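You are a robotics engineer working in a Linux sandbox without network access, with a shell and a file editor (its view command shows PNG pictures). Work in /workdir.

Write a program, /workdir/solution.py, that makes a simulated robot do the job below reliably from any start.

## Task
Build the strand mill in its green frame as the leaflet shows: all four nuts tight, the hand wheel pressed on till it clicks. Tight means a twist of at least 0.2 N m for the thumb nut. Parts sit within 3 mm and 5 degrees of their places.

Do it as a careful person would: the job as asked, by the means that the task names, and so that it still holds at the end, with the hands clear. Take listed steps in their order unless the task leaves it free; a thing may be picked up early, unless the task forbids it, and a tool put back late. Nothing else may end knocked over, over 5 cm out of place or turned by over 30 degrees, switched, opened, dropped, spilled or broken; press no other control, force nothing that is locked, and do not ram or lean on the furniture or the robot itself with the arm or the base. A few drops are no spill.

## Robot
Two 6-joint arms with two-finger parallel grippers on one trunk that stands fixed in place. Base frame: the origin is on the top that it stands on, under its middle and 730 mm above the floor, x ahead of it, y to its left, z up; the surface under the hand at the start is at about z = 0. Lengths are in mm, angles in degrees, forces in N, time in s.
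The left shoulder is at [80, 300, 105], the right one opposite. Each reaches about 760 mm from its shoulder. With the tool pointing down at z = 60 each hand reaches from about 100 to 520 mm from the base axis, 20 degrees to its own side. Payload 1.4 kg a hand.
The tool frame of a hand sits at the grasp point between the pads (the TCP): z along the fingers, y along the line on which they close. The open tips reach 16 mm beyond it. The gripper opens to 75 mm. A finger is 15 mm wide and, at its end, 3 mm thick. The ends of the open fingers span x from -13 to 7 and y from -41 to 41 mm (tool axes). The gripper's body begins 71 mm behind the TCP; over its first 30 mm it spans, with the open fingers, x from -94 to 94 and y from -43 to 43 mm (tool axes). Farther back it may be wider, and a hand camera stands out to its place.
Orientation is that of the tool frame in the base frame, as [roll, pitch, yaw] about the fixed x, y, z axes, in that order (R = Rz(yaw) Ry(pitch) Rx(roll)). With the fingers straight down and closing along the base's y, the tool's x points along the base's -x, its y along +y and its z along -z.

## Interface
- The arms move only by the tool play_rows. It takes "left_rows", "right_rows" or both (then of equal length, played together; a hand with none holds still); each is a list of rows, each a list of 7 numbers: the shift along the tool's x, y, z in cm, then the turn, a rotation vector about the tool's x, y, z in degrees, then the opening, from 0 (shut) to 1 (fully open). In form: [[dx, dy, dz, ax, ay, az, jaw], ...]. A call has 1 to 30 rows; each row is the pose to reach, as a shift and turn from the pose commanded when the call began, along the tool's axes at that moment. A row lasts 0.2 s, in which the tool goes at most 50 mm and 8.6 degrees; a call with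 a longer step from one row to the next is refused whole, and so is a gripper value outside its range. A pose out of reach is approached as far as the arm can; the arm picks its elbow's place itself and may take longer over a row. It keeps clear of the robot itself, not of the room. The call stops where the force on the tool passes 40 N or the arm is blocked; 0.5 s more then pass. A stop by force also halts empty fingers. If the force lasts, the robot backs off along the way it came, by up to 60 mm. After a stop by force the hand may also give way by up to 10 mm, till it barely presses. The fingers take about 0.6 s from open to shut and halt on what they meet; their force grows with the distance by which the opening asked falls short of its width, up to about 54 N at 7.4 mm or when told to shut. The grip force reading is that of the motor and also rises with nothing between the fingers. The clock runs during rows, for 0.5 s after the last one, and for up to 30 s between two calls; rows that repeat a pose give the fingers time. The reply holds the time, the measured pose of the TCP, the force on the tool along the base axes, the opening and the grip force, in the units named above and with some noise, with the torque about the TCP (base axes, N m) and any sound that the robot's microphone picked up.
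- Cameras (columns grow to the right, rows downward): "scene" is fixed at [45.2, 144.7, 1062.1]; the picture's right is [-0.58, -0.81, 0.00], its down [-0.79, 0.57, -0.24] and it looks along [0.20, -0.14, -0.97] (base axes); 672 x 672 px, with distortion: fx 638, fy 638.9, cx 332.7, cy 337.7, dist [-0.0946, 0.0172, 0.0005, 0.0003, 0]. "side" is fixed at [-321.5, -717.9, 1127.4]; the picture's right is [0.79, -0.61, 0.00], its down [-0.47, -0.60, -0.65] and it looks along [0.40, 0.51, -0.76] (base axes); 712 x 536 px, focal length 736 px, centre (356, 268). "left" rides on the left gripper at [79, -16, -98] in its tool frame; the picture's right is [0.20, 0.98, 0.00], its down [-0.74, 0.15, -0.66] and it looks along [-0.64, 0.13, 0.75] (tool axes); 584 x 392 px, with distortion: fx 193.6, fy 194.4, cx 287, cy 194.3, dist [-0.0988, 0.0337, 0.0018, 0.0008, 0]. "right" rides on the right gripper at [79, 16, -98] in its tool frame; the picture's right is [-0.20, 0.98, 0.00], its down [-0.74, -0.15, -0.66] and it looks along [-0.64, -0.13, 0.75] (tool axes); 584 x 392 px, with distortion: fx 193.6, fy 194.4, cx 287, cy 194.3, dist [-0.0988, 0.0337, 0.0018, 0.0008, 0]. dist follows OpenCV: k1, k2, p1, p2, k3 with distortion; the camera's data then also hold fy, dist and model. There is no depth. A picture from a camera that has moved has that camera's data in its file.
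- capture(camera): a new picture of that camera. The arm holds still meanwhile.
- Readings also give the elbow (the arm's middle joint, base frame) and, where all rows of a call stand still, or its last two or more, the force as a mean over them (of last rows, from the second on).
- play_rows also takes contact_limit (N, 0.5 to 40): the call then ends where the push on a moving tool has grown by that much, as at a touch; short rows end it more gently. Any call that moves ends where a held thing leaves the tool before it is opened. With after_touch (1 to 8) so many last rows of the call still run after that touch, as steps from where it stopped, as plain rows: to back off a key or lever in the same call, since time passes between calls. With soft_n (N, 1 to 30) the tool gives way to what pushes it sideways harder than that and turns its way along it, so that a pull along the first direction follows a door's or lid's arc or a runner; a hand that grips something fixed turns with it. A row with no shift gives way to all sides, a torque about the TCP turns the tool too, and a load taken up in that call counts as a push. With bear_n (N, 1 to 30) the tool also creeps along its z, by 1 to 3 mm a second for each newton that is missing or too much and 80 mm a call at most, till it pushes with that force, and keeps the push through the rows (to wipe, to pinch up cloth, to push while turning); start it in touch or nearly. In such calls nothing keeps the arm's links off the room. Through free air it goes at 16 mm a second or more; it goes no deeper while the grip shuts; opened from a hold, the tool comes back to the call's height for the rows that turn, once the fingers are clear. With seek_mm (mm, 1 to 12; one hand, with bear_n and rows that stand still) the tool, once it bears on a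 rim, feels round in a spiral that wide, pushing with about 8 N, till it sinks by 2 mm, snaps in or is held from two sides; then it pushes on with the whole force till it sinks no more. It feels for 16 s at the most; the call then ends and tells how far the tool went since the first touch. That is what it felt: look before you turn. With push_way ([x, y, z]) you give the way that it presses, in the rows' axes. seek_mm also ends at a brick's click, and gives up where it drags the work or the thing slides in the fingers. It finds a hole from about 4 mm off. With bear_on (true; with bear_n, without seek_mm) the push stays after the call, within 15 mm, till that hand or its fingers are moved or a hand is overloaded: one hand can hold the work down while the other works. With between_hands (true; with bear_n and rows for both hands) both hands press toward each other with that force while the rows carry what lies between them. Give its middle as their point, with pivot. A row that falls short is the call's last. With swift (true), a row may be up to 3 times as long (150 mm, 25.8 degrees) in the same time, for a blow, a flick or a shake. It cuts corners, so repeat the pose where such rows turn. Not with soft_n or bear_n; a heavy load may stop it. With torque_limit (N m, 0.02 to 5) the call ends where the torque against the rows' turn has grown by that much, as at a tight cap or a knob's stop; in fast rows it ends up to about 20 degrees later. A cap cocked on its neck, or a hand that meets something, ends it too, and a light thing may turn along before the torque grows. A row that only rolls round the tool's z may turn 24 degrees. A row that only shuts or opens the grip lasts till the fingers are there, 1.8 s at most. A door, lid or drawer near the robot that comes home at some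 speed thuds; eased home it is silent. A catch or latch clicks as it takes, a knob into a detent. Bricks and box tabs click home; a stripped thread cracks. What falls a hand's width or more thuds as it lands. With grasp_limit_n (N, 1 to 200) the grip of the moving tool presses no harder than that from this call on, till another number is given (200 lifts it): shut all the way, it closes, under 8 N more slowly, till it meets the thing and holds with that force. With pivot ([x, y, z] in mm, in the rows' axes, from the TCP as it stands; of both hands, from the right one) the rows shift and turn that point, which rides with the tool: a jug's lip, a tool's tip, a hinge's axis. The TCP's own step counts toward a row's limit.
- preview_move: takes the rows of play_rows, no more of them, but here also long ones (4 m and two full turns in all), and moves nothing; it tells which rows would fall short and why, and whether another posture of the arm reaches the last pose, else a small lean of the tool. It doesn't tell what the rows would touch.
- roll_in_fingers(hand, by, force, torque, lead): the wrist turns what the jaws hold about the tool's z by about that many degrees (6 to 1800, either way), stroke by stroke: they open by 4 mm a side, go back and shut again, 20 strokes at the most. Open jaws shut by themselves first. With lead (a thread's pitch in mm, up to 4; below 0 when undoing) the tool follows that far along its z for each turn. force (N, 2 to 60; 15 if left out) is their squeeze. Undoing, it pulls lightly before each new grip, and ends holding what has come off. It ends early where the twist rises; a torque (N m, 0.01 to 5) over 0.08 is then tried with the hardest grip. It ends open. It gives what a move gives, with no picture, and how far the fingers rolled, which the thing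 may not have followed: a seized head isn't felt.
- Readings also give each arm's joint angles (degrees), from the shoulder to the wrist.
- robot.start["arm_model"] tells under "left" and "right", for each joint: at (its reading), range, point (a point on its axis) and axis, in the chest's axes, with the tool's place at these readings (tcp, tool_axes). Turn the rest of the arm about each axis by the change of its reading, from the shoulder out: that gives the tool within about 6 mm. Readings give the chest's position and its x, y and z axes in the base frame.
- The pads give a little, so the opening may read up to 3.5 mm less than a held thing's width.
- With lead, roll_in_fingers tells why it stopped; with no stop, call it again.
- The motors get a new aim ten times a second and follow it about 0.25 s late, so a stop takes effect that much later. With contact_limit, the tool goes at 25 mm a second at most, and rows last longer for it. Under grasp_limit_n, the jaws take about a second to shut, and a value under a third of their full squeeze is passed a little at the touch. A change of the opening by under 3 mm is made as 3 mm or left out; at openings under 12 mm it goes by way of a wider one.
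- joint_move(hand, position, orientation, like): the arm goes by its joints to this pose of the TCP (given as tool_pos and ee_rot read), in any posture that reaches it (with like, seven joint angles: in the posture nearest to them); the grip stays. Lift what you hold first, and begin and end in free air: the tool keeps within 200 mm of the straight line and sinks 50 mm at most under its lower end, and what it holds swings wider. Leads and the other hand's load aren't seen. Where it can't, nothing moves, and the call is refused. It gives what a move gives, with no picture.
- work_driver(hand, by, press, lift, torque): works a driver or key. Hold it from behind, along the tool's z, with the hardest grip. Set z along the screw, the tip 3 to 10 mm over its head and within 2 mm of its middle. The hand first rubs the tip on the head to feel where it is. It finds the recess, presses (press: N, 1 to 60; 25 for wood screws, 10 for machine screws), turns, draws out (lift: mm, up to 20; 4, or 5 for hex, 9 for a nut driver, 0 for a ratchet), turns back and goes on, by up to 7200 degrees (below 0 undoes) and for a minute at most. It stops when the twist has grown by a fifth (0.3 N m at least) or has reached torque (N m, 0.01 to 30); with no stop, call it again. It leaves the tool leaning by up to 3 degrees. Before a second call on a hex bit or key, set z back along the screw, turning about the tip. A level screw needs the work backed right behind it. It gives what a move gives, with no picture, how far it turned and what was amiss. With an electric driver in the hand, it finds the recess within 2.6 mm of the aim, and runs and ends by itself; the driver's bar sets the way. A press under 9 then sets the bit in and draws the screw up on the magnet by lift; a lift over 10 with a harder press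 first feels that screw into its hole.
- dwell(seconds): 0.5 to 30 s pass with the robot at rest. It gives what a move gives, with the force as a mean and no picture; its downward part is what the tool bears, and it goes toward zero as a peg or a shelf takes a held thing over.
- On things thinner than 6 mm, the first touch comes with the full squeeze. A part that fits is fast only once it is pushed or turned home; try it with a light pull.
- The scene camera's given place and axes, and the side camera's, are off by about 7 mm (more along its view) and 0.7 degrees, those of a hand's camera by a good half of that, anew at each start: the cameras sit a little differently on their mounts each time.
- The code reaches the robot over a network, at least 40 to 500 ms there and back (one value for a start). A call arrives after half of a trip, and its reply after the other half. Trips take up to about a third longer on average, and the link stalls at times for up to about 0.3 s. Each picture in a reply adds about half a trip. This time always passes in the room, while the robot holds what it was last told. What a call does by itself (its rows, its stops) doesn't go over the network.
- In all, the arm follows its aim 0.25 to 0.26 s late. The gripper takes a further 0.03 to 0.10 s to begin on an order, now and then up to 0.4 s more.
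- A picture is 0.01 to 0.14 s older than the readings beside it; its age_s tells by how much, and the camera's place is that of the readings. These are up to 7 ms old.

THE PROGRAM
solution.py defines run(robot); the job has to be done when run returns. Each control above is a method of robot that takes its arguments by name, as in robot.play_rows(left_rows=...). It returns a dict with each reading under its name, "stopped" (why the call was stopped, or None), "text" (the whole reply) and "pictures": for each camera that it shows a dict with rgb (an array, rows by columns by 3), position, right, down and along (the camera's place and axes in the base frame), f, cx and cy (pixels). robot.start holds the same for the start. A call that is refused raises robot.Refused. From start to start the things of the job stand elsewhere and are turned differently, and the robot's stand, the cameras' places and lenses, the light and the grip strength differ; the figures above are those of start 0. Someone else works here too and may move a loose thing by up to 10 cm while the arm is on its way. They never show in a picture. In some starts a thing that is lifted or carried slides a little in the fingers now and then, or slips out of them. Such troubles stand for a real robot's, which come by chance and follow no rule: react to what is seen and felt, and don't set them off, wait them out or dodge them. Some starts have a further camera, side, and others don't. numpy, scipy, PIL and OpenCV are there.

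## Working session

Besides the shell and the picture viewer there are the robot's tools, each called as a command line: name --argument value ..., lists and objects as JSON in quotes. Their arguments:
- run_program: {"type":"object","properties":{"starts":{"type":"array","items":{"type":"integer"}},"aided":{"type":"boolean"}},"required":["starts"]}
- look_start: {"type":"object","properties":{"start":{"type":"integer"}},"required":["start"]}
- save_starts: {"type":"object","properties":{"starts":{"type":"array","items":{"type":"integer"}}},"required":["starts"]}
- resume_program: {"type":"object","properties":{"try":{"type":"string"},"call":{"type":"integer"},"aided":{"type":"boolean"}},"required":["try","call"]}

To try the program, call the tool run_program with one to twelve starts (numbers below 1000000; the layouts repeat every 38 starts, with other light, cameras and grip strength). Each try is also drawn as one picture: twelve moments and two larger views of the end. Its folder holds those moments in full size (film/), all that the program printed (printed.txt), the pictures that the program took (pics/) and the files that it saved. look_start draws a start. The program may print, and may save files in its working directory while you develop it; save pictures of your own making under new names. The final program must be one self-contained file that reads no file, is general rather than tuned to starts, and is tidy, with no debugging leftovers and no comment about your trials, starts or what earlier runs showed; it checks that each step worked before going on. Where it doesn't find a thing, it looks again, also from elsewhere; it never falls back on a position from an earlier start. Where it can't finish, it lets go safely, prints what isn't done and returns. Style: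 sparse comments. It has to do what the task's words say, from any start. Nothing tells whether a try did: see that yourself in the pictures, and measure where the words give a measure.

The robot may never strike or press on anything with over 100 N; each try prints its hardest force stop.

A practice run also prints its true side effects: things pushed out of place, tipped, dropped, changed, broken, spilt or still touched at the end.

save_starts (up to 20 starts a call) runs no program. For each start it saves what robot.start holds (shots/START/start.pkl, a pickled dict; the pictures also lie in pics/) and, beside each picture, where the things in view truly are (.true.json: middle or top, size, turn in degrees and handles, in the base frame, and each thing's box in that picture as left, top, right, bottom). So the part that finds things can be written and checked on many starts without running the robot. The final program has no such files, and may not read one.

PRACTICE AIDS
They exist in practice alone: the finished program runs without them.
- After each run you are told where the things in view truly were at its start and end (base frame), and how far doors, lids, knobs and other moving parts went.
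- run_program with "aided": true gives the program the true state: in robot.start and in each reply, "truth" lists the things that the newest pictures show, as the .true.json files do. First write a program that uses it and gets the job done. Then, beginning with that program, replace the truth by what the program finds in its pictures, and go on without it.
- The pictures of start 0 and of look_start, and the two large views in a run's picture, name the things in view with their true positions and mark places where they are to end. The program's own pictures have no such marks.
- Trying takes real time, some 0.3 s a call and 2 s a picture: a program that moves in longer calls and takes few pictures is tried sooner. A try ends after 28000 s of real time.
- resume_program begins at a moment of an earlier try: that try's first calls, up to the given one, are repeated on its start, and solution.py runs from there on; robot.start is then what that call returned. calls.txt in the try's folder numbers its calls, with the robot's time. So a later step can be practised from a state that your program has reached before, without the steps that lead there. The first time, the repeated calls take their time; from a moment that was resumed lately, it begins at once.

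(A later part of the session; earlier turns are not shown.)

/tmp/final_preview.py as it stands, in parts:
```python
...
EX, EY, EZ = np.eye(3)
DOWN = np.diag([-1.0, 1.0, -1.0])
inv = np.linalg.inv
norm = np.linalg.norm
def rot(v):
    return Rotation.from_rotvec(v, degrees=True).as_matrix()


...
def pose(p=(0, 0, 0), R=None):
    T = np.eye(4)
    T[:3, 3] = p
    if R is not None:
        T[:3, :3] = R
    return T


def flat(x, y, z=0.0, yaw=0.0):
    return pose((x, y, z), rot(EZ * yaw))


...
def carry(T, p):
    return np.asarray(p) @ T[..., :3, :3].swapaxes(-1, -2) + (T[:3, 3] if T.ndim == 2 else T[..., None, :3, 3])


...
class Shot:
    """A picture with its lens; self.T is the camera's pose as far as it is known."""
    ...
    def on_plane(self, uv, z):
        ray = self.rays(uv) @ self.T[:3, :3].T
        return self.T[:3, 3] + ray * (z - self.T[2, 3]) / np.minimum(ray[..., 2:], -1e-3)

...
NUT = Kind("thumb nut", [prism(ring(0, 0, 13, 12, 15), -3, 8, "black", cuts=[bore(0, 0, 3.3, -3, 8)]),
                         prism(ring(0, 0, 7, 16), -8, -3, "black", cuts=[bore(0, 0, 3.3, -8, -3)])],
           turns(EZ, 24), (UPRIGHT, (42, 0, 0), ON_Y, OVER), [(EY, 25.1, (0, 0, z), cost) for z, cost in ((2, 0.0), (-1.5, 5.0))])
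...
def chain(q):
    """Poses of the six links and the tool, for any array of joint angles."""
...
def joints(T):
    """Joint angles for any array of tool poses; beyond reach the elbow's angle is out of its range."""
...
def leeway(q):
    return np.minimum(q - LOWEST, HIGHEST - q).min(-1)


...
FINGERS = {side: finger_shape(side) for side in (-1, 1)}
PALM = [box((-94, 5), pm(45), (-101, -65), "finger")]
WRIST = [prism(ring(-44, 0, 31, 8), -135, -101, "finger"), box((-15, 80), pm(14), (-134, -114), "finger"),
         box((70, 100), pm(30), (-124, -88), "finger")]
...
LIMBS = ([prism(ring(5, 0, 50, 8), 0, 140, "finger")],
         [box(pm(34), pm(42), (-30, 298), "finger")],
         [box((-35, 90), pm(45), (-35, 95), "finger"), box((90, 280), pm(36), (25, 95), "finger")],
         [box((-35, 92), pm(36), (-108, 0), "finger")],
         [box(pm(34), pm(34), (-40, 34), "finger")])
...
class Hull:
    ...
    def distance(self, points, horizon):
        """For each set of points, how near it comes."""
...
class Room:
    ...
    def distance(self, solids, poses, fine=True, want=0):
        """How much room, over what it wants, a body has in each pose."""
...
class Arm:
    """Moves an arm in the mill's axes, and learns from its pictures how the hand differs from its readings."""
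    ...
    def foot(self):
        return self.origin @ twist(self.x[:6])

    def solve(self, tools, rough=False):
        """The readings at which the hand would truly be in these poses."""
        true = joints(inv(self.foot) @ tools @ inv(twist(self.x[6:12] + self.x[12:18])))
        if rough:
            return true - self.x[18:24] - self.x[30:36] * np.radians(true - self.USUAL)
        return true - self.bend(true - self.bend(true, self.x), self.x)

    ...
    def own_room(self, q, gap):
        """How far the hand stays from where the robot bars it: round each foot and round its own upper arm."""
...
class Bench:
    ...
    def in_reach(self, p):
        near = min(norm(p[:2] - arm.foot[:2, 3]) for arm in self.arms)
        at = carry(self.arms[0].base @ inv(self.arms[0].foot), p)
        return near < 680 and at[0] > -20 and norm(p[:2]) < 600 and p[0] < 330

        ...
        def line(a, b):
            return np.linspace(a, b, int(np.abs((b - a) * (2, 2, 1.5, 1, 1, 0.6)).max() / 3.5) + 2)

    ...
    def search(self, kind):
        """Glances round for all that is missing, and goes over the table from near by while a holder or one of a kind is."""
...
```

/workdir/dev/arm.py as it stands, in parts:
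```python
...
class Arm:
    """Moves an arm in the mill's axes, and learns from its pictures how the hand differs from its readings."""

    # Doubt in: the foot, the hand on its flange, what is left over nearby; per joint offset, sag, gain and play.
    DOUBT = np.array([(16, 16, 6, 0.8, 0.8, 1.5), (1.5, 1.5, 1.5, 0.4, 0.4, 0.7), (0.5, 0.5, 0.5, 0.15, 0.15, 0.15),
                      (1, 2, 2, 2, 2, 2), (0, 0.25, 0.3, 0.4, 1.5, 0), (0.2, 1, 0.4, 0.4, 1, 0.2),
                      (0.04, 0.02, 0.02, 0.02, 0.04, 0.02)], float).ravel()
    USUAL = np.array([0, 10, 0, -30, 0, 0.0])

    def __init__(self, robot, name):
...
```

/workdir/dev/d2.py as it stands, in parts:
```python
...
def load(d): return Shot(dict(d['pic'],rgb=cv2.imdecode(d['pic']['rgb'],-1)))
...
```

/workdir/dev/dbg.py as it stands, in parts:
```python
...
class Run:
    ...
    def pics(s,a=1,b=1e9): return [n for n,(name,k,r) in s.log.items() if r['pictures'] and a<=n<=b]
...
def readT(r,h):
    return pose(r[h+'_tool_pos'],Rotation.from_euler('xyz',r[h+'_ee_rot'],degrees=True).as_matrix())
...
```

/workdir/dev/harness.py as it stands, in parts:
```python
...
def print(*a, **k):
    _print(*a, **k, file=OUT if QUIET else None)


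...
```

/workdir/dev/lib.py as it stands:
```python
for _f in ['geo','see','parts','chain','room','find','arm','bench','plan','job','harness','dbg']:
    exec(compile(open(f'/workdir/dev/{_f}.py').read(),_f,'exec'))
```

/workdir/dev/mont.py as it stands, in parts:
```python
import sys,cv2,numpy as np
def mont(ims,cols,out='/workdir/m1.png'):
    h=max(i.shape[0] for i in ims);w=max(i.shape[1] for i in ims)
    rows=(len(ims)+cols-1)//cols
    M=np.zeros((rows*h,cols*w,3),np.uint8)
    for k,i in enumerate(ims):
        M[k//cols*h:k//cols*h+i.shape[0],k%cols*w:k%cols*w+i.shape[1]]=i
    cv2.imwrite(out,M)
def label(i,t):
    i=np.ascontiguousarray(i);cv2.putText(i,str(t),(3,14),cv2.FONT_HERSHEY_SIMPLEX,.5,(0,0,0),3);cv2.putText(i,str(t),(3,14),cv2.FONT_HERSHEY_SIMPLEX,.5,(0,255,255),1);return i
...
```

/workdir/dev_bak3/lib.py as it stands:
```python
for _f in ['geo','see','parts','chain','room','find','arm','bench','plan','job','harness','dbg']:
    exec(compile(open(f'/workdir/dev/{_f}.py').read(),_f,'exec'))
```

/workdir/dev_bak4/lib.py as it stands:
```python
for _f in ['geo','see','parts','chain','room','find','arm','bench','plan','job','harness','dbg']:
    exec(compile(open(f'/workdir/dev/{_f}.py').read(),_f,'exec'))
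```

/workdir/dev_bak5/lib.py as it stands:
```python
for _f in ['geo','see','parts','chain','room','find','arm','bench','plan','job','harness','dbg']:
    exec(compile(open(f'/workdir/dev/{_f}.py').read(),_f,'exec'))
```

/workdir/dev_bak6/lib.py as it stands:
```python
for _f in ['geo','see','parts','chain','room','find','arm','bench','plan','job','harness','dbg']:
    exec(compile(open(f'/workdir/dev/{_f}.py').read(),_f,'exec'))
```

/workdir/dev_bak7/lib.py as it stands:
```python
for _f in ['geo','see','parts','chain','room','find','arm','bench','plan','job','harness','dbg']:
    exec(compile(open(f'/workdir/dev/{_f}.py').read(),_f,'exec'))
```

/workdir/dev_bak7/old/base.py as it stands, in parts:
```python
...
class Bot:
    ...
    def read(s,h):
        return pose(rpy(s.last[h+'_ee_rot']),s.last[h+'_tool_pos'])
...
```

```bash
cd /workdir/dev; cat > n2.py <<'E'
exec(open('/workdir/dev/lib.py').read())
R=Run(38,1003);job=R.job(831)
part=[p for p in job.parts if p.kind is NUT and p.state=='loose'][0]
def own4(self,q,gap):
    links, span = chain(q), 2 * abs(self.base[1, 3])
    points = np.array([(0, 1, 7), (0, -1, 7), (78, -20 * self.side, -136), (-29, 0, -67)])
    points = carry(links[..., 6, :, :], points + np.multiply.outer(gap, np.outer((0.5, -0.5, 0, 0), EY)))
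    upper = carry(inv(links[..., 1, :, :]), points)
    points[..., 1] = (points[..., 1] + span / 2) % span - span / 2
    rods = ((upper, EZ * 9, EZ * 264, 11), (points, EZ * 0, EZ * 116, 0), (points, (0, -85, 23), (0, 85, 23), 18))
    return np.array([norm(p - np.clip(p, lo, hi), axis=-1) + thin - (71, 71, 82, 129) for p, lo, hi, thin in rods])
for arm in job.arms:
    print(arm.name)
    room=job.room(arm,[part])
    T=np.array([pose(part.T[:3,3]+EZ*2,rot(EZ*a)@rot(EY*b)@rot(EX*c)@DOWN)@pose(-EZ*10) for a in range(0,360,10) for b in range(-50,51,5) for c in (-20,-10,0,10,20)])
    q=arm.solve(T,rough=True);own=arm.own_room(q,32.);lee=leeway(q)
    T,q,own,lee=[x[(lee>3)&(own>-25)] for x in (T,q,own,lee)]
    links=arm.foot@chain(joints(inv(arm.foot)@T))
    cl=np.array([room.distance(s,P,True) for s,P in [(PALM,T),(WRIST,T),(FINGERS[1],T@pose(EY*16)),(FINGERS[-1],T@pose(-EY*16))]+[(LIMBS[j],links[:,j]) for j in (3,2)]]).T
    tot=np.minimum(own,cl.min(1))
    for k in np.argsort(-tot)[:4]:
        print('   own %.1f lee %.0f'%(own[k],lee[k]),q[k].round(),cl[k].round(),own4(arm,q[k],32.).round().tolist())
    tot=np.minimum(own,cl[:,:4].min(1))
    for k in np.argsort(-tot)[:2]:
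        print(' b own %.1f lee %.0f'%(own[k],lee[k]),q[k].round(),cl[k].round(),own4(arm,q[k],32.).round().tolist())
E
python3 n2.py
```

```text
left
   own -4.0 lee 13 [ -96.   29.    4.  -53.  -10. -105.] [18.  9.  5. -3.  7.  4.] [[397.0, 377.0, 299.0, 265.0], [41.0, 65.0, 85.0, 32.0], [-4.0, 6.0, 86.0, -2.0]]
   own -5.2 lee 13 [ -94.   30.    2.  -50.  -16. -105.] [18. 10.  5. -4.  5. 15.] [[394.0, 374.0, 303.0, 262.0], [41.0, 66.0, 85.0, 28.0], [-5.0, 6.0, 83.0, -5.0]]
   own -7.0 lee 24 [-98.  29.   3. -54.  -6. -94.] [24. 20.  5. -3.  9. -4.] [[396.0, 375.0, 282.0, 266.0], [39.0, 67.0, 99.0, 31.0], [-7.0, 8.0, 92.0, -1.0]]
   own -7.8 lee 24 [-95.  30.   2. -53. -12. -94.] [23. 20.  5. -4.  6.  8.] [[396.0, 375.0, 288.0, 265.0], [39.0, 67.0, 100.0, 28.0], [-8.0, 8.0, 89.0, -4.0]]
 b own -0.9 lee 35 [-105.   37.   -5.  -52.   42.   49.] [  8.   4.   3.  -1.  24. -22.] [[352.0, 374.0, 278.0, 251.0], [64.0, 49.0, 189.0, 24.0], [2.0, 3.0, 150.0, -1.0]]
 b own 0.3 lee 19 [-112.   40.    1.  -54.   39.  -99.] [  0.  24.   3.  -1.  24. -23.] [[370.0, 350.0, 218.0, 250.0], [44.0, 66.0, 105.0, 57.0], [0.0, 6.0, 117.0, 17.0]]
right
   own 0.8 lee 14 [122.  23.  32. -16. -10.  12.] [ 7. 24.  1.  1. 21.  6.] [[76.0, 92.0, 22.0, 61.0], [52.0, 71.0, 84.0, 65.0], [1.0, 6.0, 116.0, 17.0]]
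   own 0.2 lee 16 [121.  18.  35. -18.  -9.  14.] [15. 24.  1.  1. 18.  4.] [[77.0, 92.0, 19.0, 57.0], [52.0, 70.0, 72.0, 61.0], [0.0, 6.0, 111.0, 15.0]]
   own -0.2 lee 19 [121.  13.  37. -21.  -8.  15.] [15. 24.  1.  1. 14.  3.] [[77.0, 93.0, 15.0, 52.0], [51.0, 70.0, 60.0, 57.0], [-0.0, 5.0, 106.0, 13.0]]
   own -0.7 lee 20 [120.   8.  40. -24.  -7.  17.] [15. 24.  1.  1.  8.  0.] [[78.0, 93.0, 11.0, 47.0], [51.0, 69.0, 48.0, 52.0], [-1.0, 5.0, 101.0, 10.0]]
 b own 0.8 lee 14 [122.  23.  32. -16. -10.  12.] [ 7. 24.  1.  1. 21.  6.] [[76.0, 92.0, 22.0, 61.0], [52.0, 71.0, 84.0, 65.0], [1.0, 6.0, 116.0, 17.0]]
 b own 0.2 lee 16 [121.  18.  35. -18.  -9.  14.] [15. 24.  1.  1. 18.  4.] [[77.0, 92.0, 19.0, 57.0], [52.0, 70.0, 72.0, 61.0], [0.0, 6.0, 111.0, 15.0]]
```

```bash
cd /workdir/dev; sed -n 1,25p f2.py | cut -c1-200; ls ../shots | wc -l; cat > n3.py <<'E'
exec(open('/workdir/dev/lib.py').read())
import json,glob,os
rows=[]
for n in sorted(map(int,[d for d in os.listdir('../shots') if d.isdigit()])):
    if n>=38: continue
    seen={}
    for f in glob.glob(f'../shots/{n}/**/*.true.json',recursive=True):
        j=json.load(open(f)); j=j if isinstance(j,list) else j.get('things',j.get('truth',[]))
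        for t in j:
            if any(k in t['name'] for k in ('brass','spacer','nut','wheel')): seen[tuple(np.round(t['centre']))]=t['name']
    for c,nm in seen.items():
        rel=np.array([c[0]-60,abs(c[1])-300]); d=np.hypot(rel[0],max(abs(rel[1])-85,0))
        rows.append((d,n,nm,c,rel,np.hypot(*c[:2]),np.hypot(*rel)))
for r in sorted(rows,key=lambda r:r[0])[:22]: print('%.0f'%r[0],r[1],r[2],np.array(r[3][:2]),r[4],'mast %.0f axis %.0f'%r[5:])
print('by mast')
for r in sorted(rows,key=lambda r:r[5])[:8]: print('%.0f'%r[0],r[1],r[2],np.array(r[3][:2]),r[4],'mast %.0f axis %.0f'%r[5:])
print('min x',sorted((r[3][0],r[3][1],r[1]) for r in rows)[:10]);print(len(rows))
E
python3 n3.py | sed 's/np.float64//g'
```

```text
from f1 import *
R=pickle.load(open('mills.pkl','rb'))
NAME={BRASS:'brass',NUT:'nut',SPACER:'spacer',WHEEL:'wheel'}
def mill_true(th):
    g=[t for t in th if 'guide' in t['name']][0];yaw=g['yaw']+90
    return flat(*g['centre'][:2],0,yaw)@flat(0,318)
if __name__=='__main__':
  stats=[]
  for n,(M,Tf,L) in R.items():
    s=prep(n);t=time.time();th=truth(n);Mt=mill_true(th)
    s.T=inv(Tf);s.hidden|=silhouette(s,[(FRAME,Tf)],1)
    L,m=find_leaflet([s]) if n in(6,28) else (L,0)
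    if n!=6:s.hidden|=silhouette(s,[(LEAFLET,Tf@L)],2)
    ok=lambda p:inreach(carry(M,p));o=[]
    for h in HOLDERS:
        f=find_holder(s,h,ok)
        if f is None:o.append('none');continue
        o.append('%4.0f %4.0f %4.0f %.2f %.2f|'%(*f.place[:2,3],heading(f.place),f.score,f.share))
        if f.share>.2:s.hidden|=silhouette(s,[(h.full,f.T)],2)
    P=[(x,carry(inv(Mt),np.array(x['centre']))) for x in th if any(k in x['name'] for k in NAME.values())];got=0
    for paint,z,a,b,kinds in SORTS:
        for p in blobs(s,paint,z,a,b,ok):
            fs=identify(s,kinds,p)
            if not fs:continue
            f=fs[0];x,c=min(P,key=lambda e:norm(e[1][:2]-f.place[:2,3]));d=norm(c[:2]-f.place[:2,3])
39
54 17 thumb nut [  76. -163.] [  16. -137.] mast 180 axis 138
59 25 thumb nut [ 119. -216.] [ 59. -84.] mast 247 axis 103
59 32 brass bearing block [100. 171.] [  40. -129.] mast 198 axis 135
62 15 thumb nut [  18. -170.] [ -42. -130.] mast 171 axis 137
64 19 brass bearing block [ 67. 449.] [  7. 149.] mast 454 axis 149
66 4 thumb nut [  47. -150.] [ -13. -150.] mast 157 axis 151
68 2 brass bearing block [126. 199.] [  66. -101.] mast 236 axis 121
68 22 thumb nut [  23. -158.] [ -37. -142.] mast 160 axis 147
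72 0 thumb nut [ 132. -243.] [ 72. -57.] mast 277 axis 92
72 0 black spacer block [  95. -152.] [  35. -148.] mast 179 axis 152
74 21 black spacer block [114. 165.] [  54. -135.] mast 201 axis 145
76 9 black spacer block [107. 445.] [ 47. 145.] mast 458 axis 152
76 27 thumb nut [  66. -139.] [   6. -161.] mast 154 axis 161
77 36 wooden hand wheel [  68. -138.] [   8. -162.] mast 154 axis 162
79 19 wooden hand wheel [  34. -140.] [ -26. -160.] mast 144 axis 162
83 23 wooden hand wheel [ 142. -202.] [ 82. -98.] mast 247 axis 128
83 21 brass bearing block [ 52. 468.] [ -8. 168.] mast 471 axis 168
88 19 black spacer block [145. 193.] [  85. -107.] mast 241 axis 137
88 14 wooden hand wheel [ 136. -170.] [  76. -130.] mast 218 axis 151
94 21 black spacer block [154. 279.] [ 94. -21.] mast 319 axis 96
98 3 wooden hand wheel [ 87. 121.] [  27. -179.] mast 149 axis 181
98 33 black spacer block [158. 307.] [98.  7.] mast 345 axis 98
by mast
185 8 black spacer block [80. 31.] [  20. -269.] mast 86 axis 270
199 21 thumb nut [85. 18.] [  25. -282.] mast 87 axis 283
175 6 black spacer block [89. 42.] [  29. -258.] mast 98 axis 260
150 36 thumb nut [73. 66.] [  13. -234.] mast 98 axis 234
196 1 black spacer block [96. 22.] [  36. -278.] mast 98 axis 280
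206 13 brass bearing block [98. 13.] [  38. -287.] mast 99 axis 290
168 23 thumb nut [ 87. -49.] [  27. -251.] mast 100 axis 252
118 30 wooden hand wheel [  14. -106.] [ -46. -194.] mast 107 axis 199
min x [((14.0), (-106.0), 30), ((18.0), (-170.0), 15), ((23.0), (-158.0), 22), ((33.0), (-114.0), 28), ((34.0), (-140.0), 19), ((45.0), (103.0), 14), ((47.0), (-150.0), 4), ((52.0), (468.0), 21), ((59.0), (-101.0), 33), ((66.0), (-139.0), 27)]
406
```

```bash
cd /workdir/dev; grep -n "spot brass" ../runs/038_start1007/out.txt | tail -8 | cut -c1-120; cat > n4.py <<'E'
exec(open('/workdir/dev/lib.py').read())
R=Run(38,1007);job=R.job(max(k for k in R.check if k<440))
P=np.array([-299.,308,13])
ims=[]
for n in R.pics(436,476):
    cam=list(R.log[n][2]['pictures'])[0]
    ims.append(label(cv2.resize(R.pic(n)['rgb'][...,::-1],(400,300 if cam!='scene' else 300)),f'{n} {cam}'))
cv2.imwrite('/workdir/m1.png',np.vstack([np.hstack((ims+[ims[0]*0]*4)[k:k+4]) for k in range(0,len(ims),4)]))
print(job.in_reach(P),carry(job.arms[0].base@inv(job.arms[0].foot),P))
R=Run(38,74)
for n in (924,925,926):
    nm,k,r=R.log[n];print(n,nm,r['text'][-330:].replace('\n',' | ') if n==926 else '')
E
python3 n4.py
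```

```text
790:  spot brass block [-10.42 -53.61 109.16] m0 s0.00 h-0.99 822
794:  spot brass block [-10.42 -53.61 109.16] m0 s0.00 h-0.99 825
798:  spot brass block [  8.09 -49.63 120.87] m0 s0.00 h-0.00 832
802:  spot brass block [ -6.83 -33.54 126.79] m0 s0.00 h-0.61 836
805:  spot brass block [  2.18 -38.81 127.62] m0 s0.01 h-0.92 838
809:  spot brass block [  7.02 -37.12 117.31] m0 s0.00 h-0.00 841
810:  spot brass block [  0.82 -48.12 115.97] m0 s0.00 h-1.00 843
814:  spot brass block [  2.98 -43.79 118.39] m0 s0.00 h-1.00 845
False [-26.62 420.22  15.51]
924 capture 
925 play_rows 
926 joint_move , -29.8, -106.3] | right_ft_force: [0.0, 0.3, 0.0] | right_wrist_torque: [0.0, 0.01, -0.05] | right_finger_gap: 69.9 | right_finger_force: 0.1 | right_joint angles: [80.3, 17.5, 0.0, 114.5, 77.6, 85.6, 5.7] | right_elbow: [77.0, -202.2, 356.9] | chest position: [0.0, -0.1, 104.9] | chest axes: [[1.0, 0.0, 0.0], [0.0, 1.0, 0.0], [0.0, 0.0, 1.0]]
```

View /workdir/m1.png

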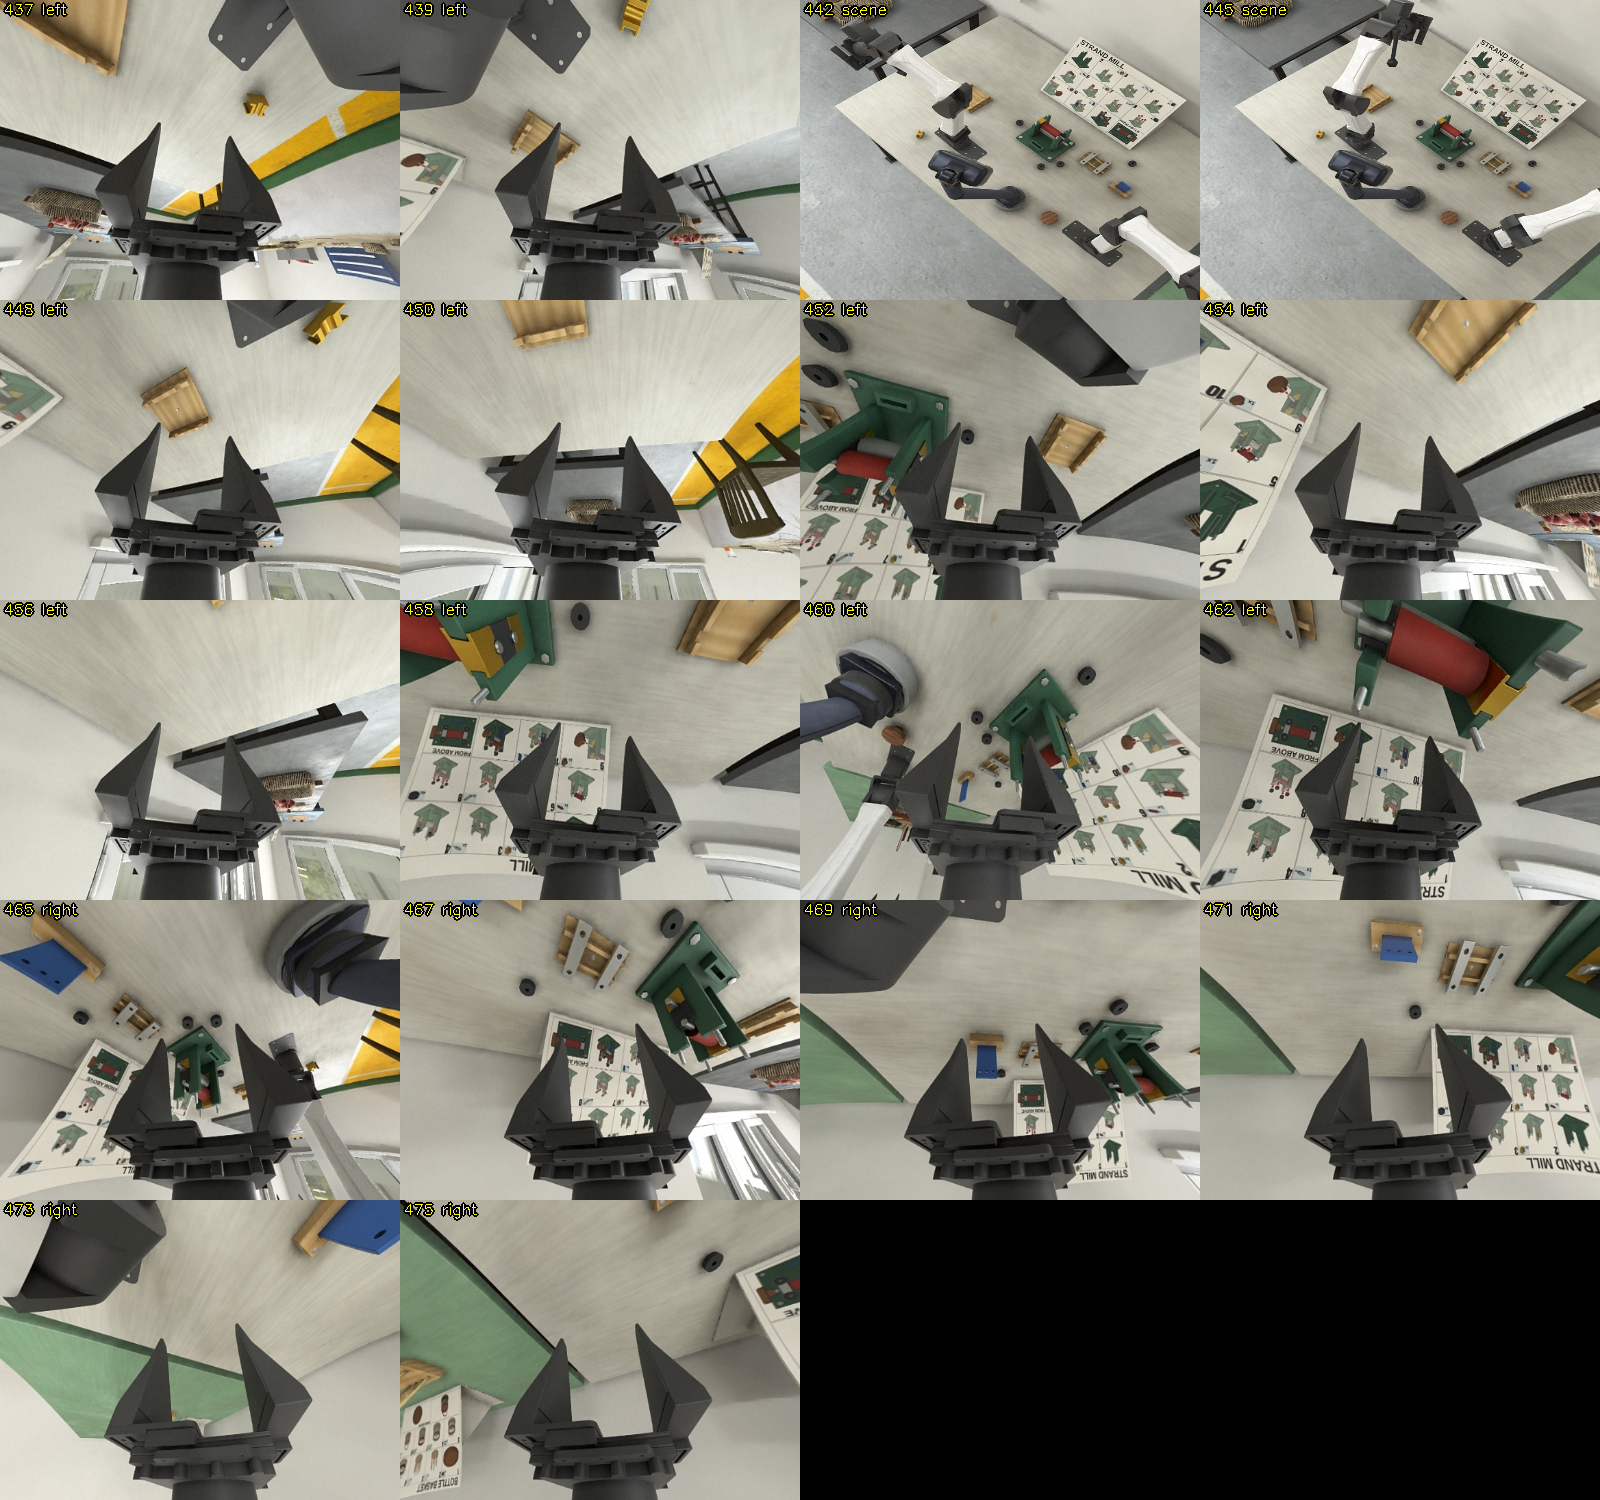

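```bash
cd /workdir/dev; cat > n4.py <<'E'
exec(open('/workdir/dev/lib.py').read())
R=Run(38,1007);job=R.job(max(k for k in R.check if k<440))
s=Shot(R.pic(442));s.T=job.overhead.T
for uv in [(35,107),(130,190),(265,298),(150,42),(180,20)]:
    print(uv,s.on_plane(np.array([uv[0]*672/400,uv[1]*672/300]),0))
def own4(self,q,gap):
    links, span = chain(q), 2 * abs(self.base[1, 3])
    points = np.array([(0, 1, 7), (0, -1, 7), (78, -20 * self.side, -136), (-29, 0, -67)])
    points = carry(links[..., 6, :, :], points + np.multiply.outer(gap, np.outer((0.5, -0.5, 0, 0), EY)))
    upper = carry(inv(links[..., 1, :, :]), points)
    points[..., 1] = (points[..., 1] + span / 2) % span - span / 2
    rods = ((upper, EZ * 9, EZ * 264, 11), (points, EZ * 0, EZ * 116, 0), (points, (0, -85, 23), (0, 85, 23), 18))
    return np.array([norm(p - np.clip(p, lo, hi), axis=-1) + thin - (71, 71, 82, 129) for p, lo, hi, thin in rods])
R=Run(38,74);job=R.job(max(k for k in R.check if k<924));arm=job.arms[1]
for n in (921,922,923,925,926):
    nm,k,r=R.log[n]
    if 'right_tool_pos' not in r: continue
    T=readT(r,'right');q=joints(inv(arm.base)@T)
    print(n,nm,T[:3,3],q.round(),own4(arm,q,70.).round().tolist(),[ (a,b) for a,b in r.items() if 'reach' in a], np.array(k.get('right_rows',[[0]]))[-1])
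E
python3 n4.py; grep -n "plan hand" ../runs/038_start74/out.txt; ls p*.py; head -c 1500 p7.py
```

```text
(35, 107) [-430.91  632.48    0.  ]
(130, 190) [-439.07   91.74    0.  ]
(265, 298) [-431.05 -500.04    0.  ]
(150, 42) [113.94 639.15   0.  ]
(180, 20) [296.27 669.08   0.  ]
922 play_rows [  73.3 -134.4   54.8] [ 79.  17.  24. -12.   4.  -6.] [[106.0, 91.0, 44.0, 78.0], [104.0, 87.0, 113.0, 94.0], [42.0, 32.0, 143.0, 48.0]] [] [-0.47 -0.08  1.08  0.54  0.04 -0.96  0.93]
923 play_rows [  70.5 -134.4   53.3] [ 80.  17.  24. -12.   4.  -6.] [[107.0, 91.0, 44.0, 79.0], [104.0, 87.0, 113.0, 94.0], [42.0, 30.0, 142.0, 47.0]] [] [-0.04  0.19  0.06  0.3   0.02 -0.52  0.93]
925 play_rows [  71.  -134.    50.9] [ 80.  17.  24. -12.   4.  -6.] [[108.0, 93.0, 44.0, 79.0], [104.0, 88.0, 112.0, 95.0], [41.0, 30.0, 140.0, 46.0]] [('right hand out of reach, approached as far as the arm can', "row 1 (row 1: the arm would meet the robot's body; short by 4.0 mm and 0.0 degrees)")] [-1.   -0.    1.77  0.01  0.   -0.03  0.93]
926 joint_move [  71.1 -134.    51.1] [ 80.  17.  24. -12.   4.  -6.] [[108.0, 93.0, 44.0, 79.0], [104.0, 88.0, 112.0, 95.0], [41.0, 30.0, 140.0, 46.0]] [] [0]
706:plan hand wheel [-267.46 -148.16   24.5 ] right hand wheel 14 0.0
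711:plan hand wheel [-268.62 -147.97   24.5 ] right hand wheel 14 0.0
716:plan hand wheel [-268.97 -149.98   24.5 ] right hand wheel 26 0.0
722:plan hand wheel [-268.27 -147.6    24.5 ] right hand wheel 25 0.0
p1.py
p2.py
p3.py
p4.py
p5.py
p6.py
p7.py
parts.py
plan.py
exec(open('p1.py').read().split("if __name__")[0])
rng=np.random.default_rng(int(sys.argv[1]));t00=time.time()
while time.time()-t00<500:
    n=int(rng.choice(list(f2.R)));b=fake(n);L=b.arms[1]
    kind=[NUT,NUT,BRASS,SPACER,WHEEL,BAR][rng.integers(6)]
    part=[p for p in b.parts if p.kind is kind][0]
    b.parts=[p for p in b.parts if p is part or rng.random()<.4 and p.kind not in(STEEL,RED,BAR)]
    for st in b.steps[:6]:
        if st[0].kind is kind:break
        for s in st:q=Part(s.kind,s.T);q.state='placed';b.parts.append(q)
    room=b.room(L,[part]);room.items=[(h,i,0) for h,i,p in room.items]
    while True:
        rest=kind.rests[0 if rng.random()<.5 else rng.integers(len(kind.rests))]
        part.T=flat(rng.uniform(-300,150),rng.uniform(-400,400),0,rng.uniform(0,360))@rest
        room.floor=-50;d=room.distance(kind.solids,part.T[None])[0]
        if 1<d<12 and b.in_reach(part.T[:3,3]) and carry(L.base@inv(L.foot),part.T[:3,3])[0]>20:break
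    o=[n,kind.name,part.T[:3,3].round(),'up %.1f'%part.T[2,2],'d%.0f'%d]
    for b.squeeze in (0,3,6):
        c=min(Move(part,None,Ends(a,b.room(a,[part]),kind,skewed(part.T)),70) for a in b.arms).cost
        o.append('| %.0f'%c)
        if c<45:break
        o.append('n%.0f'%b.nudge(part)[0])
    print(*o,flush=True)
```

```bash
cd /workdir/dev; grep -l preview *.py; for f in $(grep -l preview_move x*.py); do echo "== $f"; cat $f | cut -c1-220; done | head -70; grep -l prev2.pkl *.py; cat $(grep -l prev2.pkl *.py | tail -1) | cut -c1-200 | head -40
```

```text
e3.py
p1.py
tr.py
x5.py
== x5.py
def experiment(job):
    job.find_mill()
    rng=np.random.default_rng(1)
    arm=job.arms[1]
    mid=np.array([0,-10,-10,-30,0,0.])
    arm.follow([mid])
    out=[]
    while len(out)<900:
        p=np.array([rng.uniform(-40,220),rng.uniform(-420,100),rng.uniform(10,140) if rng.random()<.8 else rng.uniform(10,350)])
        if min(norm(p[:2]-(60,-300)),norm(p[:2]))>215 or min(norm(p[:2]-(60,-300)),norm(p[:2]))<60: continue
        R=rot(np.r_[rng.normal(0,22,2),0])@rot(EZ*rng.uniform(0,360))@DOWN
        T=pose(p,R)
        q=joints(inv(arm.base)@T); up=joints(inv(arm.base)@shifted(T,EZ*120+np.r_[60,0,0]))
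        if leeway(q)<2 or leeway(up)<2: continue
        qs=np.vstack([np.linspace(mid,up,9)[1:],np.linspace(up,q,23)[1:]])
        poses=arm.base@chain(qs)[:,6]
        rows=np.c_[untwist(inv(arm.aim)@poses)*(0.1,0.1,0.1,1,1,1),np.full(30,arm.jaw/75)]
        try: t=job.robot.r.preview_move(right_rows=rows.tolist())['text']
        except Exception as e: t='EXC '+str(e)
        out.append((qs,t))
    pickle.dump((arm.base,out),open('prev.pkl','wb'))
```

```bash
cd /workdir/dev; grep -l "prev" *.py; cat s3.py | cut -c1-200 | head -50; python3 - <<'E'
import pickle,collections,re
for f in ('prev.pkl','prev2.pkl'):
    d=pickle.load(open(f,'rb'));print(f,type(d),len(d),[getattr(x,'shape',len(x)) for x in d][:4] if len(d)<5 else d[0])
b,out=pickle.load(open('prev.pkl','rb'))
print(out[3][1][:500]);print(collections.Counter(m for q,t in out for m in set(re.findall(r'the arm would [a-z\' ]+',t))))
E
```

```text
e3.py
p1.py
s3.py
tr.py
x5.py
exec(open('lib.py').read())
for run,st,n,kind in ((23,4,70,BRASS),(25,2,435,BRASS),(25,5,120,STEEL),(23,3,220,SPACER),(23,1,910,WHEEL),(23,2,303,BRASS),(23,5,76,BRASS),(25,2,606,BRASS)):
    R=Run(run,st);cam=list(R.log[n][2]['pictures'])[0]
    try:j=R.job(max(c for c in R.check if c<=n))
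    except Exception as e: print(run,st,'thaw',e);continue
    arm=[a for a in j.arms if a.name==cam][0]
    prev=[x for x in R.notes if x[1]=='grip' and x[0]<n][-1]
    if n-prev[0]>12: prev=[x for x in R.notes if x[1]=='locate' and x[0]<n][-1]
    T=prev[5];shot=Shot(R.pic(n));gap=[R.log[m][2][cam+'_finger_gap'] for m in range(n-3,n) if m in R.log and cam+'_finger_gap' in R.log[m][2]][-1]
    others=hand_scene(inv(arm.lens),gap)+[(FRAME,x[5]) for x in R.notes if x[0]==n and x[1]=='frame']
    grip=arm.lens@T;axes=adjoint(inv(grip));print(run,st,n,kind.name)
    for d,re in (((1,.2,1,.2,.3,.2),(3,2,2)),((5,.3,5,.3,.5,.3),(9,6,4,3,2,2)),((5,.3,5,.6,4,.6),(9,6,4,3,2,2)),((5,.3,5,.6,10,.6),(9,6,4,3,2,2))):
        f=Fit(shot,[(kind.solids,T)]+others,0,axes@np.diag(d),re);print('   n%.0f'%f.count,untwist(arm.lens@f.T@inv(grip)))
prev.pkl <class 'list'> 25015 (4, 92, 'left', array([[  1. ,   0. ,   0. ,  60. ],
       [  0. ,   1. ,   0. , 300.1],
       [  0. ,   0. ,   1. ,   0. ],
       [  0. ,   0. ,   0. ,   1. ]]), array([[ 6.13754120e+01, -3.51299133e+01, -1.12858236e-01,
        -1.47553167e+01,  1.52489638e+00,  1.10918260e+00],
       [ 6.11776276e+01, -3.53114128e+01,  7.04454184e-02,
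        -1.49903240e+01,  1.47414458e+00,  1.28440022e+00],
       [ 6.11776276e+01, -3.52491302e+01,  5.63563332e-02,
        -1.47922592e+01,  1.17931569e+00,  1.02752018e+00],
       [ 6.11776276e+01, -3.51868477e+01,  4.22672518e-02,
        -1.45941944e+01,  8.84486794e-01,  7.70640075e-01],
       [ 6.11776276e+01, -3.51245651e+01,  2.81781666e-02,
        -1.43961296e+01,  5.89657843e-01,  5.13760090e-01],
       [ 6.11776276e+01, -3.50622826e+01,  1.40890833e-02,
        -1.41980648e+01,  2.94828922e-01,  2.56880045e-01],
       [ 6.11776276e+01, -3.50000000e+01, -1.27222194e-13,
        -1.40000000e+01,  3.18055472e-15,  0.00000000e+00],
       [ 4.44236374e+01, -3.08333340e+01, -1.66666663e+00,
        -1.66666660e+01, -6.99722059e-14, -4.77083210e-14],
       [ 2.76696472e+01, -2.66666660e+01, -3.33333325e+00,
        -1.93333340e+01, -9.85971965e-14, -7.63333149e-14],
       [ 1.09156580e+01, -2.25000000e+01, -5.00000000e+00,
        -2.20000000e+01, -1.03368025e-13, -7.87187291e-14],
       [-5.83833122e+00, -1.83333340e+01, -6.66666651e+00,
        -2.46666660e+01, -1.14499962e-13, -7.31527604e-14],
       [-2.25923214e+01, -1.41666670e+01, -8.33333302e+00,
        -2.73333340e+01, -1.43124960e-13, -1.04958306e-13],
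       [-3.93463097e+01, -1.00000000e+01, -1.00000000e+01,
        -3.00000000e+01, -1.04958306e-13, -6.67916514e-14],
       [-4.46068153e+01, -7.28898191e+00, -6.96418476e+00,
        -2.76190948e+01,  2.23617274e-02, -1.80566463e+01],
       [-4.98673248e+01, -4.57796335e+00, -3.92836905e+00,
        -2.52381897e+01,  4.47234549e-02, -3.61132927e+01],
       [-5.51278305e+01, -1.86694515e+00, -8.92553568e-01,
        -2.28572845e+01,  6.70851842e-02, -5.41699409e+01],
       [-6.03883362e+01,  8.44073117e-01,  2.14326191e+00,
        -2.04763794e+01,  8.94469097e-02, -7.22265854e+01],
       [-6.56488419e+01,  3.55509138e+00,  5.17907715e+00,
        -1.80954723e+01,  1.11808635e-01, -9.02832336e+01],
       [-7.09093552e+01,  6.26610947e+00,  8.21489239e+00,
        -1.57145681e+01,  1.34170368e-01, -1.08339882e+02],
       [-7.22065659e+01,  5.50194407e+00,  1.29555607e+01,
        -1.97191677e+01,  1.35070994e-01, -1.07043396e+02],
       [-7.35037766e+01,  4.73777866e+00,  1.76962280e+01,
        -2.37237663e+01,  1.35971621e-01, -1.05746910e+02],
       [-7.48009872e+01,  3.97361302e+00,  2.24368973e+01,
        -2.77283669e+01,  1.36872232e-01, -1.04450432e+02],
       [-7.60981979e+01,  3.20944762e+00,  2.71775646e+01,
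        -3.17329655e+01,  1.37772858e-01, -1.03153946e+02],
       [-7.73954086e+01,  2.44528198e+00,  3.19182320e+01,
        -3.57375641e+01,  1.38673484e-01, -1.01857460e+02],
       [-7.86926193e+01,  1.68111658e+00,  3.66589012e+01,
        -3.97421646e+01,  1.39574111e-01, -1.00560982e+02]], dtype=float32), np.float64(0.33066666666666666), 'left hand would fall short: row 12, 13, 14, 15, 16, 17, 18, 19, 20, 21, 22, 23, 24 (row 12: the arm would meet the other arm; short by 87.0 mm and 15.0 degrees; another posture of the arm reaches the last pose)')
prev2.pkl <class 'tuple'> 3 [2, 2, 2]Traceback (most recent call last):
  File "<stdin>", line 4, in <module>
ValueError: too many values to unpack (expected 2)
```

```bash
cd /workdir/dev; ls -la ../runs/*/prev*.pkl; cat e3.py | cut -c1-220; ls -lt e*.py f*.py g*.py h*.py k*.py q*.py v*.py w*.py | head -20; grep -l "robot's body\|would meet" *.py
```

```text
-rw-r--r-- 1 agent agent   36952 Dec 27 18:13 ../runs/012_start0/prev.pkl
-rw-r--r-- 1 agent agent 1440841 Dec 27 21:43 ../runs/028_start0/prev.pkl
from ed import *
between('arm.py','    def may_reach(self, tool):','    def qualms','''    def allows(self, qs):
        """Asks the robot whether it would go along a line of joint angles without meeting itself."""
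        tools = chain(qs)[:, 6]
        if own_room(tools).min() > 50 and norm((self.base @ tools)[:, :2, 3], axis=1).min() > 200:
            return True
        poses = self.base @ tools[np.linspace(len(qs) - 1, 0, min(len(qs), 30)).round().astype(int)[::-1]]
        rows = np.c_[untwist(inv(self.aim) @ poses) * (0.1, 0.1, 0.1, 1, 1, 1), np.full(len(poses), self.jaw / 75)]
        try:
            return "robot's body" not in self.robot.preview_move(**{self.name + "_rows": rows.tolist()})["text"]
        except self.robot.Refused:
            return True

    def may_reach(self, tool):
        """Whether the robot's own body leaves room for the hand to come down into a pose."""
        outward = unit((tool[:3, 3] - self.foot[:3, 3]) * (1, 1, 0)) + self.foot[:3, 0]
        above, goal = self.solve(np.array([shifted(tool, 35 * outward + 100 * EZ), tool]))
        stops = [self.q, (self.q[0], *self.parked[1:]), (goal[0] / 2, -10, -10, -30, 0, 0), above, goal]
        return self.allows(np.vstack([np.linspace(a, b, 7)[1:] for a, b in zip(stops, stops[1:])]))

''')
sub('plan.py','if self.costs[k, g] < np.inf and self.cramp[k, g] < 40 and not self.arm.may_reach','if self.costs[k, g] < np.inf and not self.arm.may_reach')
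sub('parts.py','''HALF_Z, (ON_X,), [(EY, 40, (x, 0, z), x) for x in (0, 4.5, 6.5) for z in (32, 20)] + [(EX, 6, (0, 0, 30), 1.0)])''',
'''HALF_Z, (ON_X, ON_Y), [(EY, 40, (x, 0, z), x) for x in (0, 4.5, 6.5) for z in (32, 20)]
             + [(EX, 6, (0, 0, 30), 1.0), (EX, 6, (0, 10, 20), 6.0)])''')
between('bench.py','''                for a, b in zip(path, path[1:]):
                    if (a, b) not in known''','''                    arm.jaw, arm.refuge = jaw, None''','''                qs = np.empty((0, 6))
                for a, b in zip(path, path[1:]):
                    qs = np.vstack([qs, arm.solve(foot @ chain(line(nodes[a], nodes[b])[1:])[:, 6])])
                    if (a, b) not in known and not (free(nodes[a], nodes[b], wide) and arm.allows(qs)):
                        cost[a, b] = cost[b, a] = 0
                        break
                    known.add((a, b))
                else:
''')
sub('bench.py','arm.follow(arm.solve(foot @ chain(qs)[:, 6]) + arm.trim)','arm.follow(qs + arm.trim)')
-rw-r--r-- 1 agent agent 10447 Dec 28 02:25 find.py
-rw-r--r-- 1 agent agent  2242 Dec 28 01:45 e8.py
-rw-r--r-- 1 agent agent  5702 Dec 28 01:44 e7.py
-rw-r--r-- 1 agent agent  2561 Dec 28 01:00 e6.py
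-rw-r--r-- 1 agent agent  1126 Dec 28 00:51 e5.py
-rw-r--r-- 1 agent agent  4348 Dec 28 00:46 e4.py
-rw-r--r-- 1 agent agent   596 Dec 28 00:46 h1.py
-rw-r--r-- 1 agent agent  2472 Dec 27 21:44 e3.py
-rw-r--r-- 1 agent agent  7035 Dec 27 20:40 e2.py
-rw-r--r-- 1 agent agent 11397 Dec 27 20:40 e1.py
-rw-r--r-- 1 agent agent   187 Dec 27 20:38 v2.py
-rw-r--r-- 1 agent agent  1239 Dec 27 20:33 g1.py
-rw-r--r-- 1 agent agent   954 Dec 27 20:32 v1.py
-rw-r--r-- 1 agent agent   364 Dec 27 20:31 q4.py
-rw-r--r-- 1 agent agent  5620 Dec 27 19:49 harness.py
-rw-r--r-- 1 agent agent   283 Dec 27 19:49 ed.py
-rw-r--r-- 1 agent agent   298 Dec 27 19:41 q3.py
-rw-r--r-- 1 agent agent  3957 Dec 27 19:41 geo.py
-rw-r--r-- 1 agent agent   465 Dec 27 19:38 q2.py
-rw-r--r-- 1 agent agent   710 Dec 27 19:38 q1.py
e3.py
```

```bash
cd /workdir/dev; cat > n5.py <<'E'
exec(open('/workdir/dev/lib.py').read())
import re
base,out=pickle.load(open('../runs/028_start0/prev.pkl','rb'))
D=[(base,qs,75.,t) for qs,t in out]+[(d[3],d[4],d[5]*75,d[6]) for d in pickle.load(open('prev.pkl','rb'))]
F,B=[],[]
for base,qs,gap,t in D:
    m=re.search(r'\(row (\d+): ([^;]*);',t)
    k=int(m.group(1))-1 if m else len(qs)
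    side=np.sign(base[1,3])
    if 'EXC' in t: continue
    for q in qs[max(0,k-3):k]: F.append((*q,gap,side))
    if m and "robot's body" in m.group(2) and k>0: B.append((*qs[k],gap,side,*qs[k-1]))
F,B=np.unique(np.round(F,1),axis=0),np.unique(np.round(B,1),axis=0)
pickle.dump((F,B),open('fb.pkl','wb'))
class A: pass
def own(X):
    o=np.zeros(len(X))
    for s in (-1,1):
        a=A();a.side=s;a.base=flat(60,300*s);m=X[:,7]==s
        o[m]=Arm.own_room(a,X[m,:6],X[m,6])
    return o
def pts(X):
    o=np.zeros((len(X),4,3))
    for s in (-1,1):
        m=X[:,7]==s
        p=np.array([(0, 1, 7), (0, -1, 7), (78, -20 * s, -136), (-29, 0, -67)])+np.multiply.outer(X[m,6],np.outer((.5,-.5,0,0),EY))
        o[m]=carry(flat(60,300*s)@chain(X[m,:6])[:,6],p)
    return o
of,ob=own(F),own(B)
print(len(F),len(B),'free but own<-2',(of<-2).sum(),of.min(),'barred but own>2',(ob>2).sum())
def mast(X):
    p=pts(X);return norm(p-np.clip(p,0,(0,0,116)),axis=-1)-(71,71,82,129)
mf,mb=mast(F),mast(B)
print('free: min mast',np.percentile(mf,(0,.1,1),axis=0))
left=(ob>2)&(mb.min(1)>2);print('left',left.sum())
P=pts(B)
for k in np.flatnonzero(left)[:: max(1,left.sum()//30)]: print(B[k,:8].round(),'%.0f'%ob[k],mb[k].round(),P[k,3].round())
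E
python3 n5.py
```

```text
34218 2705 free but own<-2 257 -21.594929660162137 barred but own>2 1571
free: min mast [[-42.14 -31.04 -42.73 -58.43]
 [-24.83  -1.48 -24.85 -40.6 ]
 [ 15.91  36.97  13.23 -13.79]]
left 1442
[-90. -25.  52. -21.  37.  61.  75.  -1.] 6 [332. 385. 280. 314.] [ 110. -429.  128.]
[ 38. -30.  63. -60. -24. -32.  24.  -1.] 21 [251. 268. 133. 183.] [ 232. -209.   96.]
[ 51.  -6.  52. -23.  42. -40.  75.  -1.] 3 [ 28. 101. 119.  42.] [  92. -144.  107.]
[ 53.  -7.  51. -24.  38. -41.  75.  -1.] 3 [ 29. 104. 114.  41.] [  91. -143.  107.]
[ 56.  -9.  36.  -6.   6. -34.  75.  -1.] 7 [ 98. 174. 134.  83.] [ 130. -164.  151.]
[ 58.  -2.  37. -18.  17. -29.  75.  -1.] 9 [ 52. 129. 113.  49.] [ 127. -125.  122.]
[ 60.  -0.  37. -13.  16. -26.  75.  -1.] 2 [ 65. 141. 120.  49.] [ 116. -135.  124.]
[ 62. -25.  47. -16.  37.  99.  75.  -1.] 3 [119.  64. 210.  47.] [  84. -153.  144.]
[ 64.  -0.  47. -11.  42.  -7.  75.  -1.] 7 [ 78. 134. 159.  33.] [  58. -151.  122.]
[ 65. -15.  45. -13.  24. -28.  75.  -1.] 8 [ 77. 145. 154.  48.] [  74. -160.  138.]
[ 66.  -1.  36. -15.  13. -26.  75.  -1.] 2 [ 61. 135. 115.  35.] [ 106. -126.  123.]
[ 67. -11.  39.  -9.  -7. -28.  75.  -1.] 3 [128. 199. 144.  81.] [ 122. -169.  140.]
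[ 68.   2.  33. -14.  11. -22.  75.  -1.] 10 [ 62. 134. 113.  31.] [ 109. -116.  121.]
[ 68.  -0.  37. -19.  -6.  -5.  75.  -1.] 8 [117. 183. 143.  62.] [ 137. -134.  111.]
[ 69.   2.  35. -14.  11. -21.  75.  -1.] 2 [ 67. 137. 114.  30.] [ 103. -121.  117.]
[ 69. -25.  44. -15.  10. -27.  75.  -1.] 3 [ 89. 158. 172.  62.] [  84. -168.  151.]
[ 70. -13.  42. -21.  -5. -44.  75.  -1.] 13 [ 78. 154.  94.  52.] [ 117. -138.  127.]
[ 71.  -9.  38. -16.  15. -33.  75.  -1.] 10 [ 49. 121. 123.  24.] [  85. -125.  140.]
[ 72. -22.  44. -18.  25.  93.  75.  -1.] 4 [119.  64. 197.  35.] [  83. -138.  143.]
[ 74.  -4.  34. -17.  14. -33.  75.  -1.] 20 [ 34. 105. 108.   8.] [  85. -105.  138.]
[ 75.  -8.  36. -15.  10. -38.  75.  -1.] 14 [ 48. 120. 113.  18.] [  80. -120.  142.]
[ 77. -10.  39. -21.   8. -29.  75.  -1.] 6 [ 52. 120. 121.  16.] [  82. -118.  129.]
[ 78. -45.  51. -37. -10. -18.  75.  -1.] 6 [ 68. 141. 170.  59.] [ 105. -148.  169.]
[ 80. -24.  43. -23.   8. -30.  75.  -1.] 11 [ 57. 118. 156.  27.] [  68. -136.  151.]
[ 82. -22.  54. -30.  38. 102.  75.  -1.] 8 [ 98.  21. 140.  12.] [  33. -137.  108.]
[ 86. -19.  39. -20.   1. -37.  75.  -1.] 15 [ 56. 119. 142.  17.] [  60. -128.  152.]
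[ 90. -25.  54. -34.  31.  91.  75.  -1.] 15 [ 94.  18. 131.   6.] [  22. -134.  112.]
[ 95. -36.  59. -41. -19. -51.  38.  -1.] 5 [ 59.  98. 133.  26.] [  66. -141.  112.]
[ 98. -24.  46. -21. -28. -83.  75.  -1.] 8 [ 59. 133.  83.  31.] [  72. -141.  140.]
[105. -22.  47. -19. -35. -92.  75.  -1.] 10 [ 59. 132.  86.  28.] [  63. -142.  138.]
[118. -36.  50. -20. -16. -86.  75.  -1.] 3 [ 72. 137. 175.  50.] [  10. -176.  145.]
```

```bash
cd /workdir/dev; cat > n6.py <<'E'
exec(open('/workdir/dev/n5.py').read().split("of,ob=")[0].replace("pickle.dump((F,B),open('fb.pkl','wb'))",""))
import matplotlib
E
python3 -c "import matplotlib" 2>&1 | tail -1
cat > n6.py <<'E'
exec(open('/workdir/dev/lib.py').read())
src=open('/workdir/dev/n5.py').read()
F,B=pickle.load(open('fb.pkl','rb'))
exec(src[src.index('class A'):src.index('of,ob=')])
of,ob=own(F),own(B);PF,PB=pts(F),pts(B)
W=400;im=np.full((W*2,W*4,3),255,np.uint8)
for j,idx in enumerate([(0,1),(2,),(3,)]):
  for P,col,m in ((PF,(0,160,0),of>-99),(PB,(0,0,255),ob>12)):
    for i in idx:
        for p in P[m,i]:
            r=np.hypot(*p[:2])
            if r<200 and p[2]<400: cv2.circle(im,(int(j*W+r*2),int(2*W-1-p[2]*2)),1,col,-1)
for z in range(0,400,50):cv2.line(im,(0,2*W-1-2*z),(3*W,2*W-1-2*z),(200,200,200))
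for x in range(0,3*W,100):cv2.line(im,(x,0),(x,2*W),(200,200,200) if x%W else (0,0,0))
cv2.imwrite('/workdir/m1.png',im[:,:3*W])
E
python3 n6.py
```

```text
ModuleNotFoundError: No module named 'matplotlib'
```

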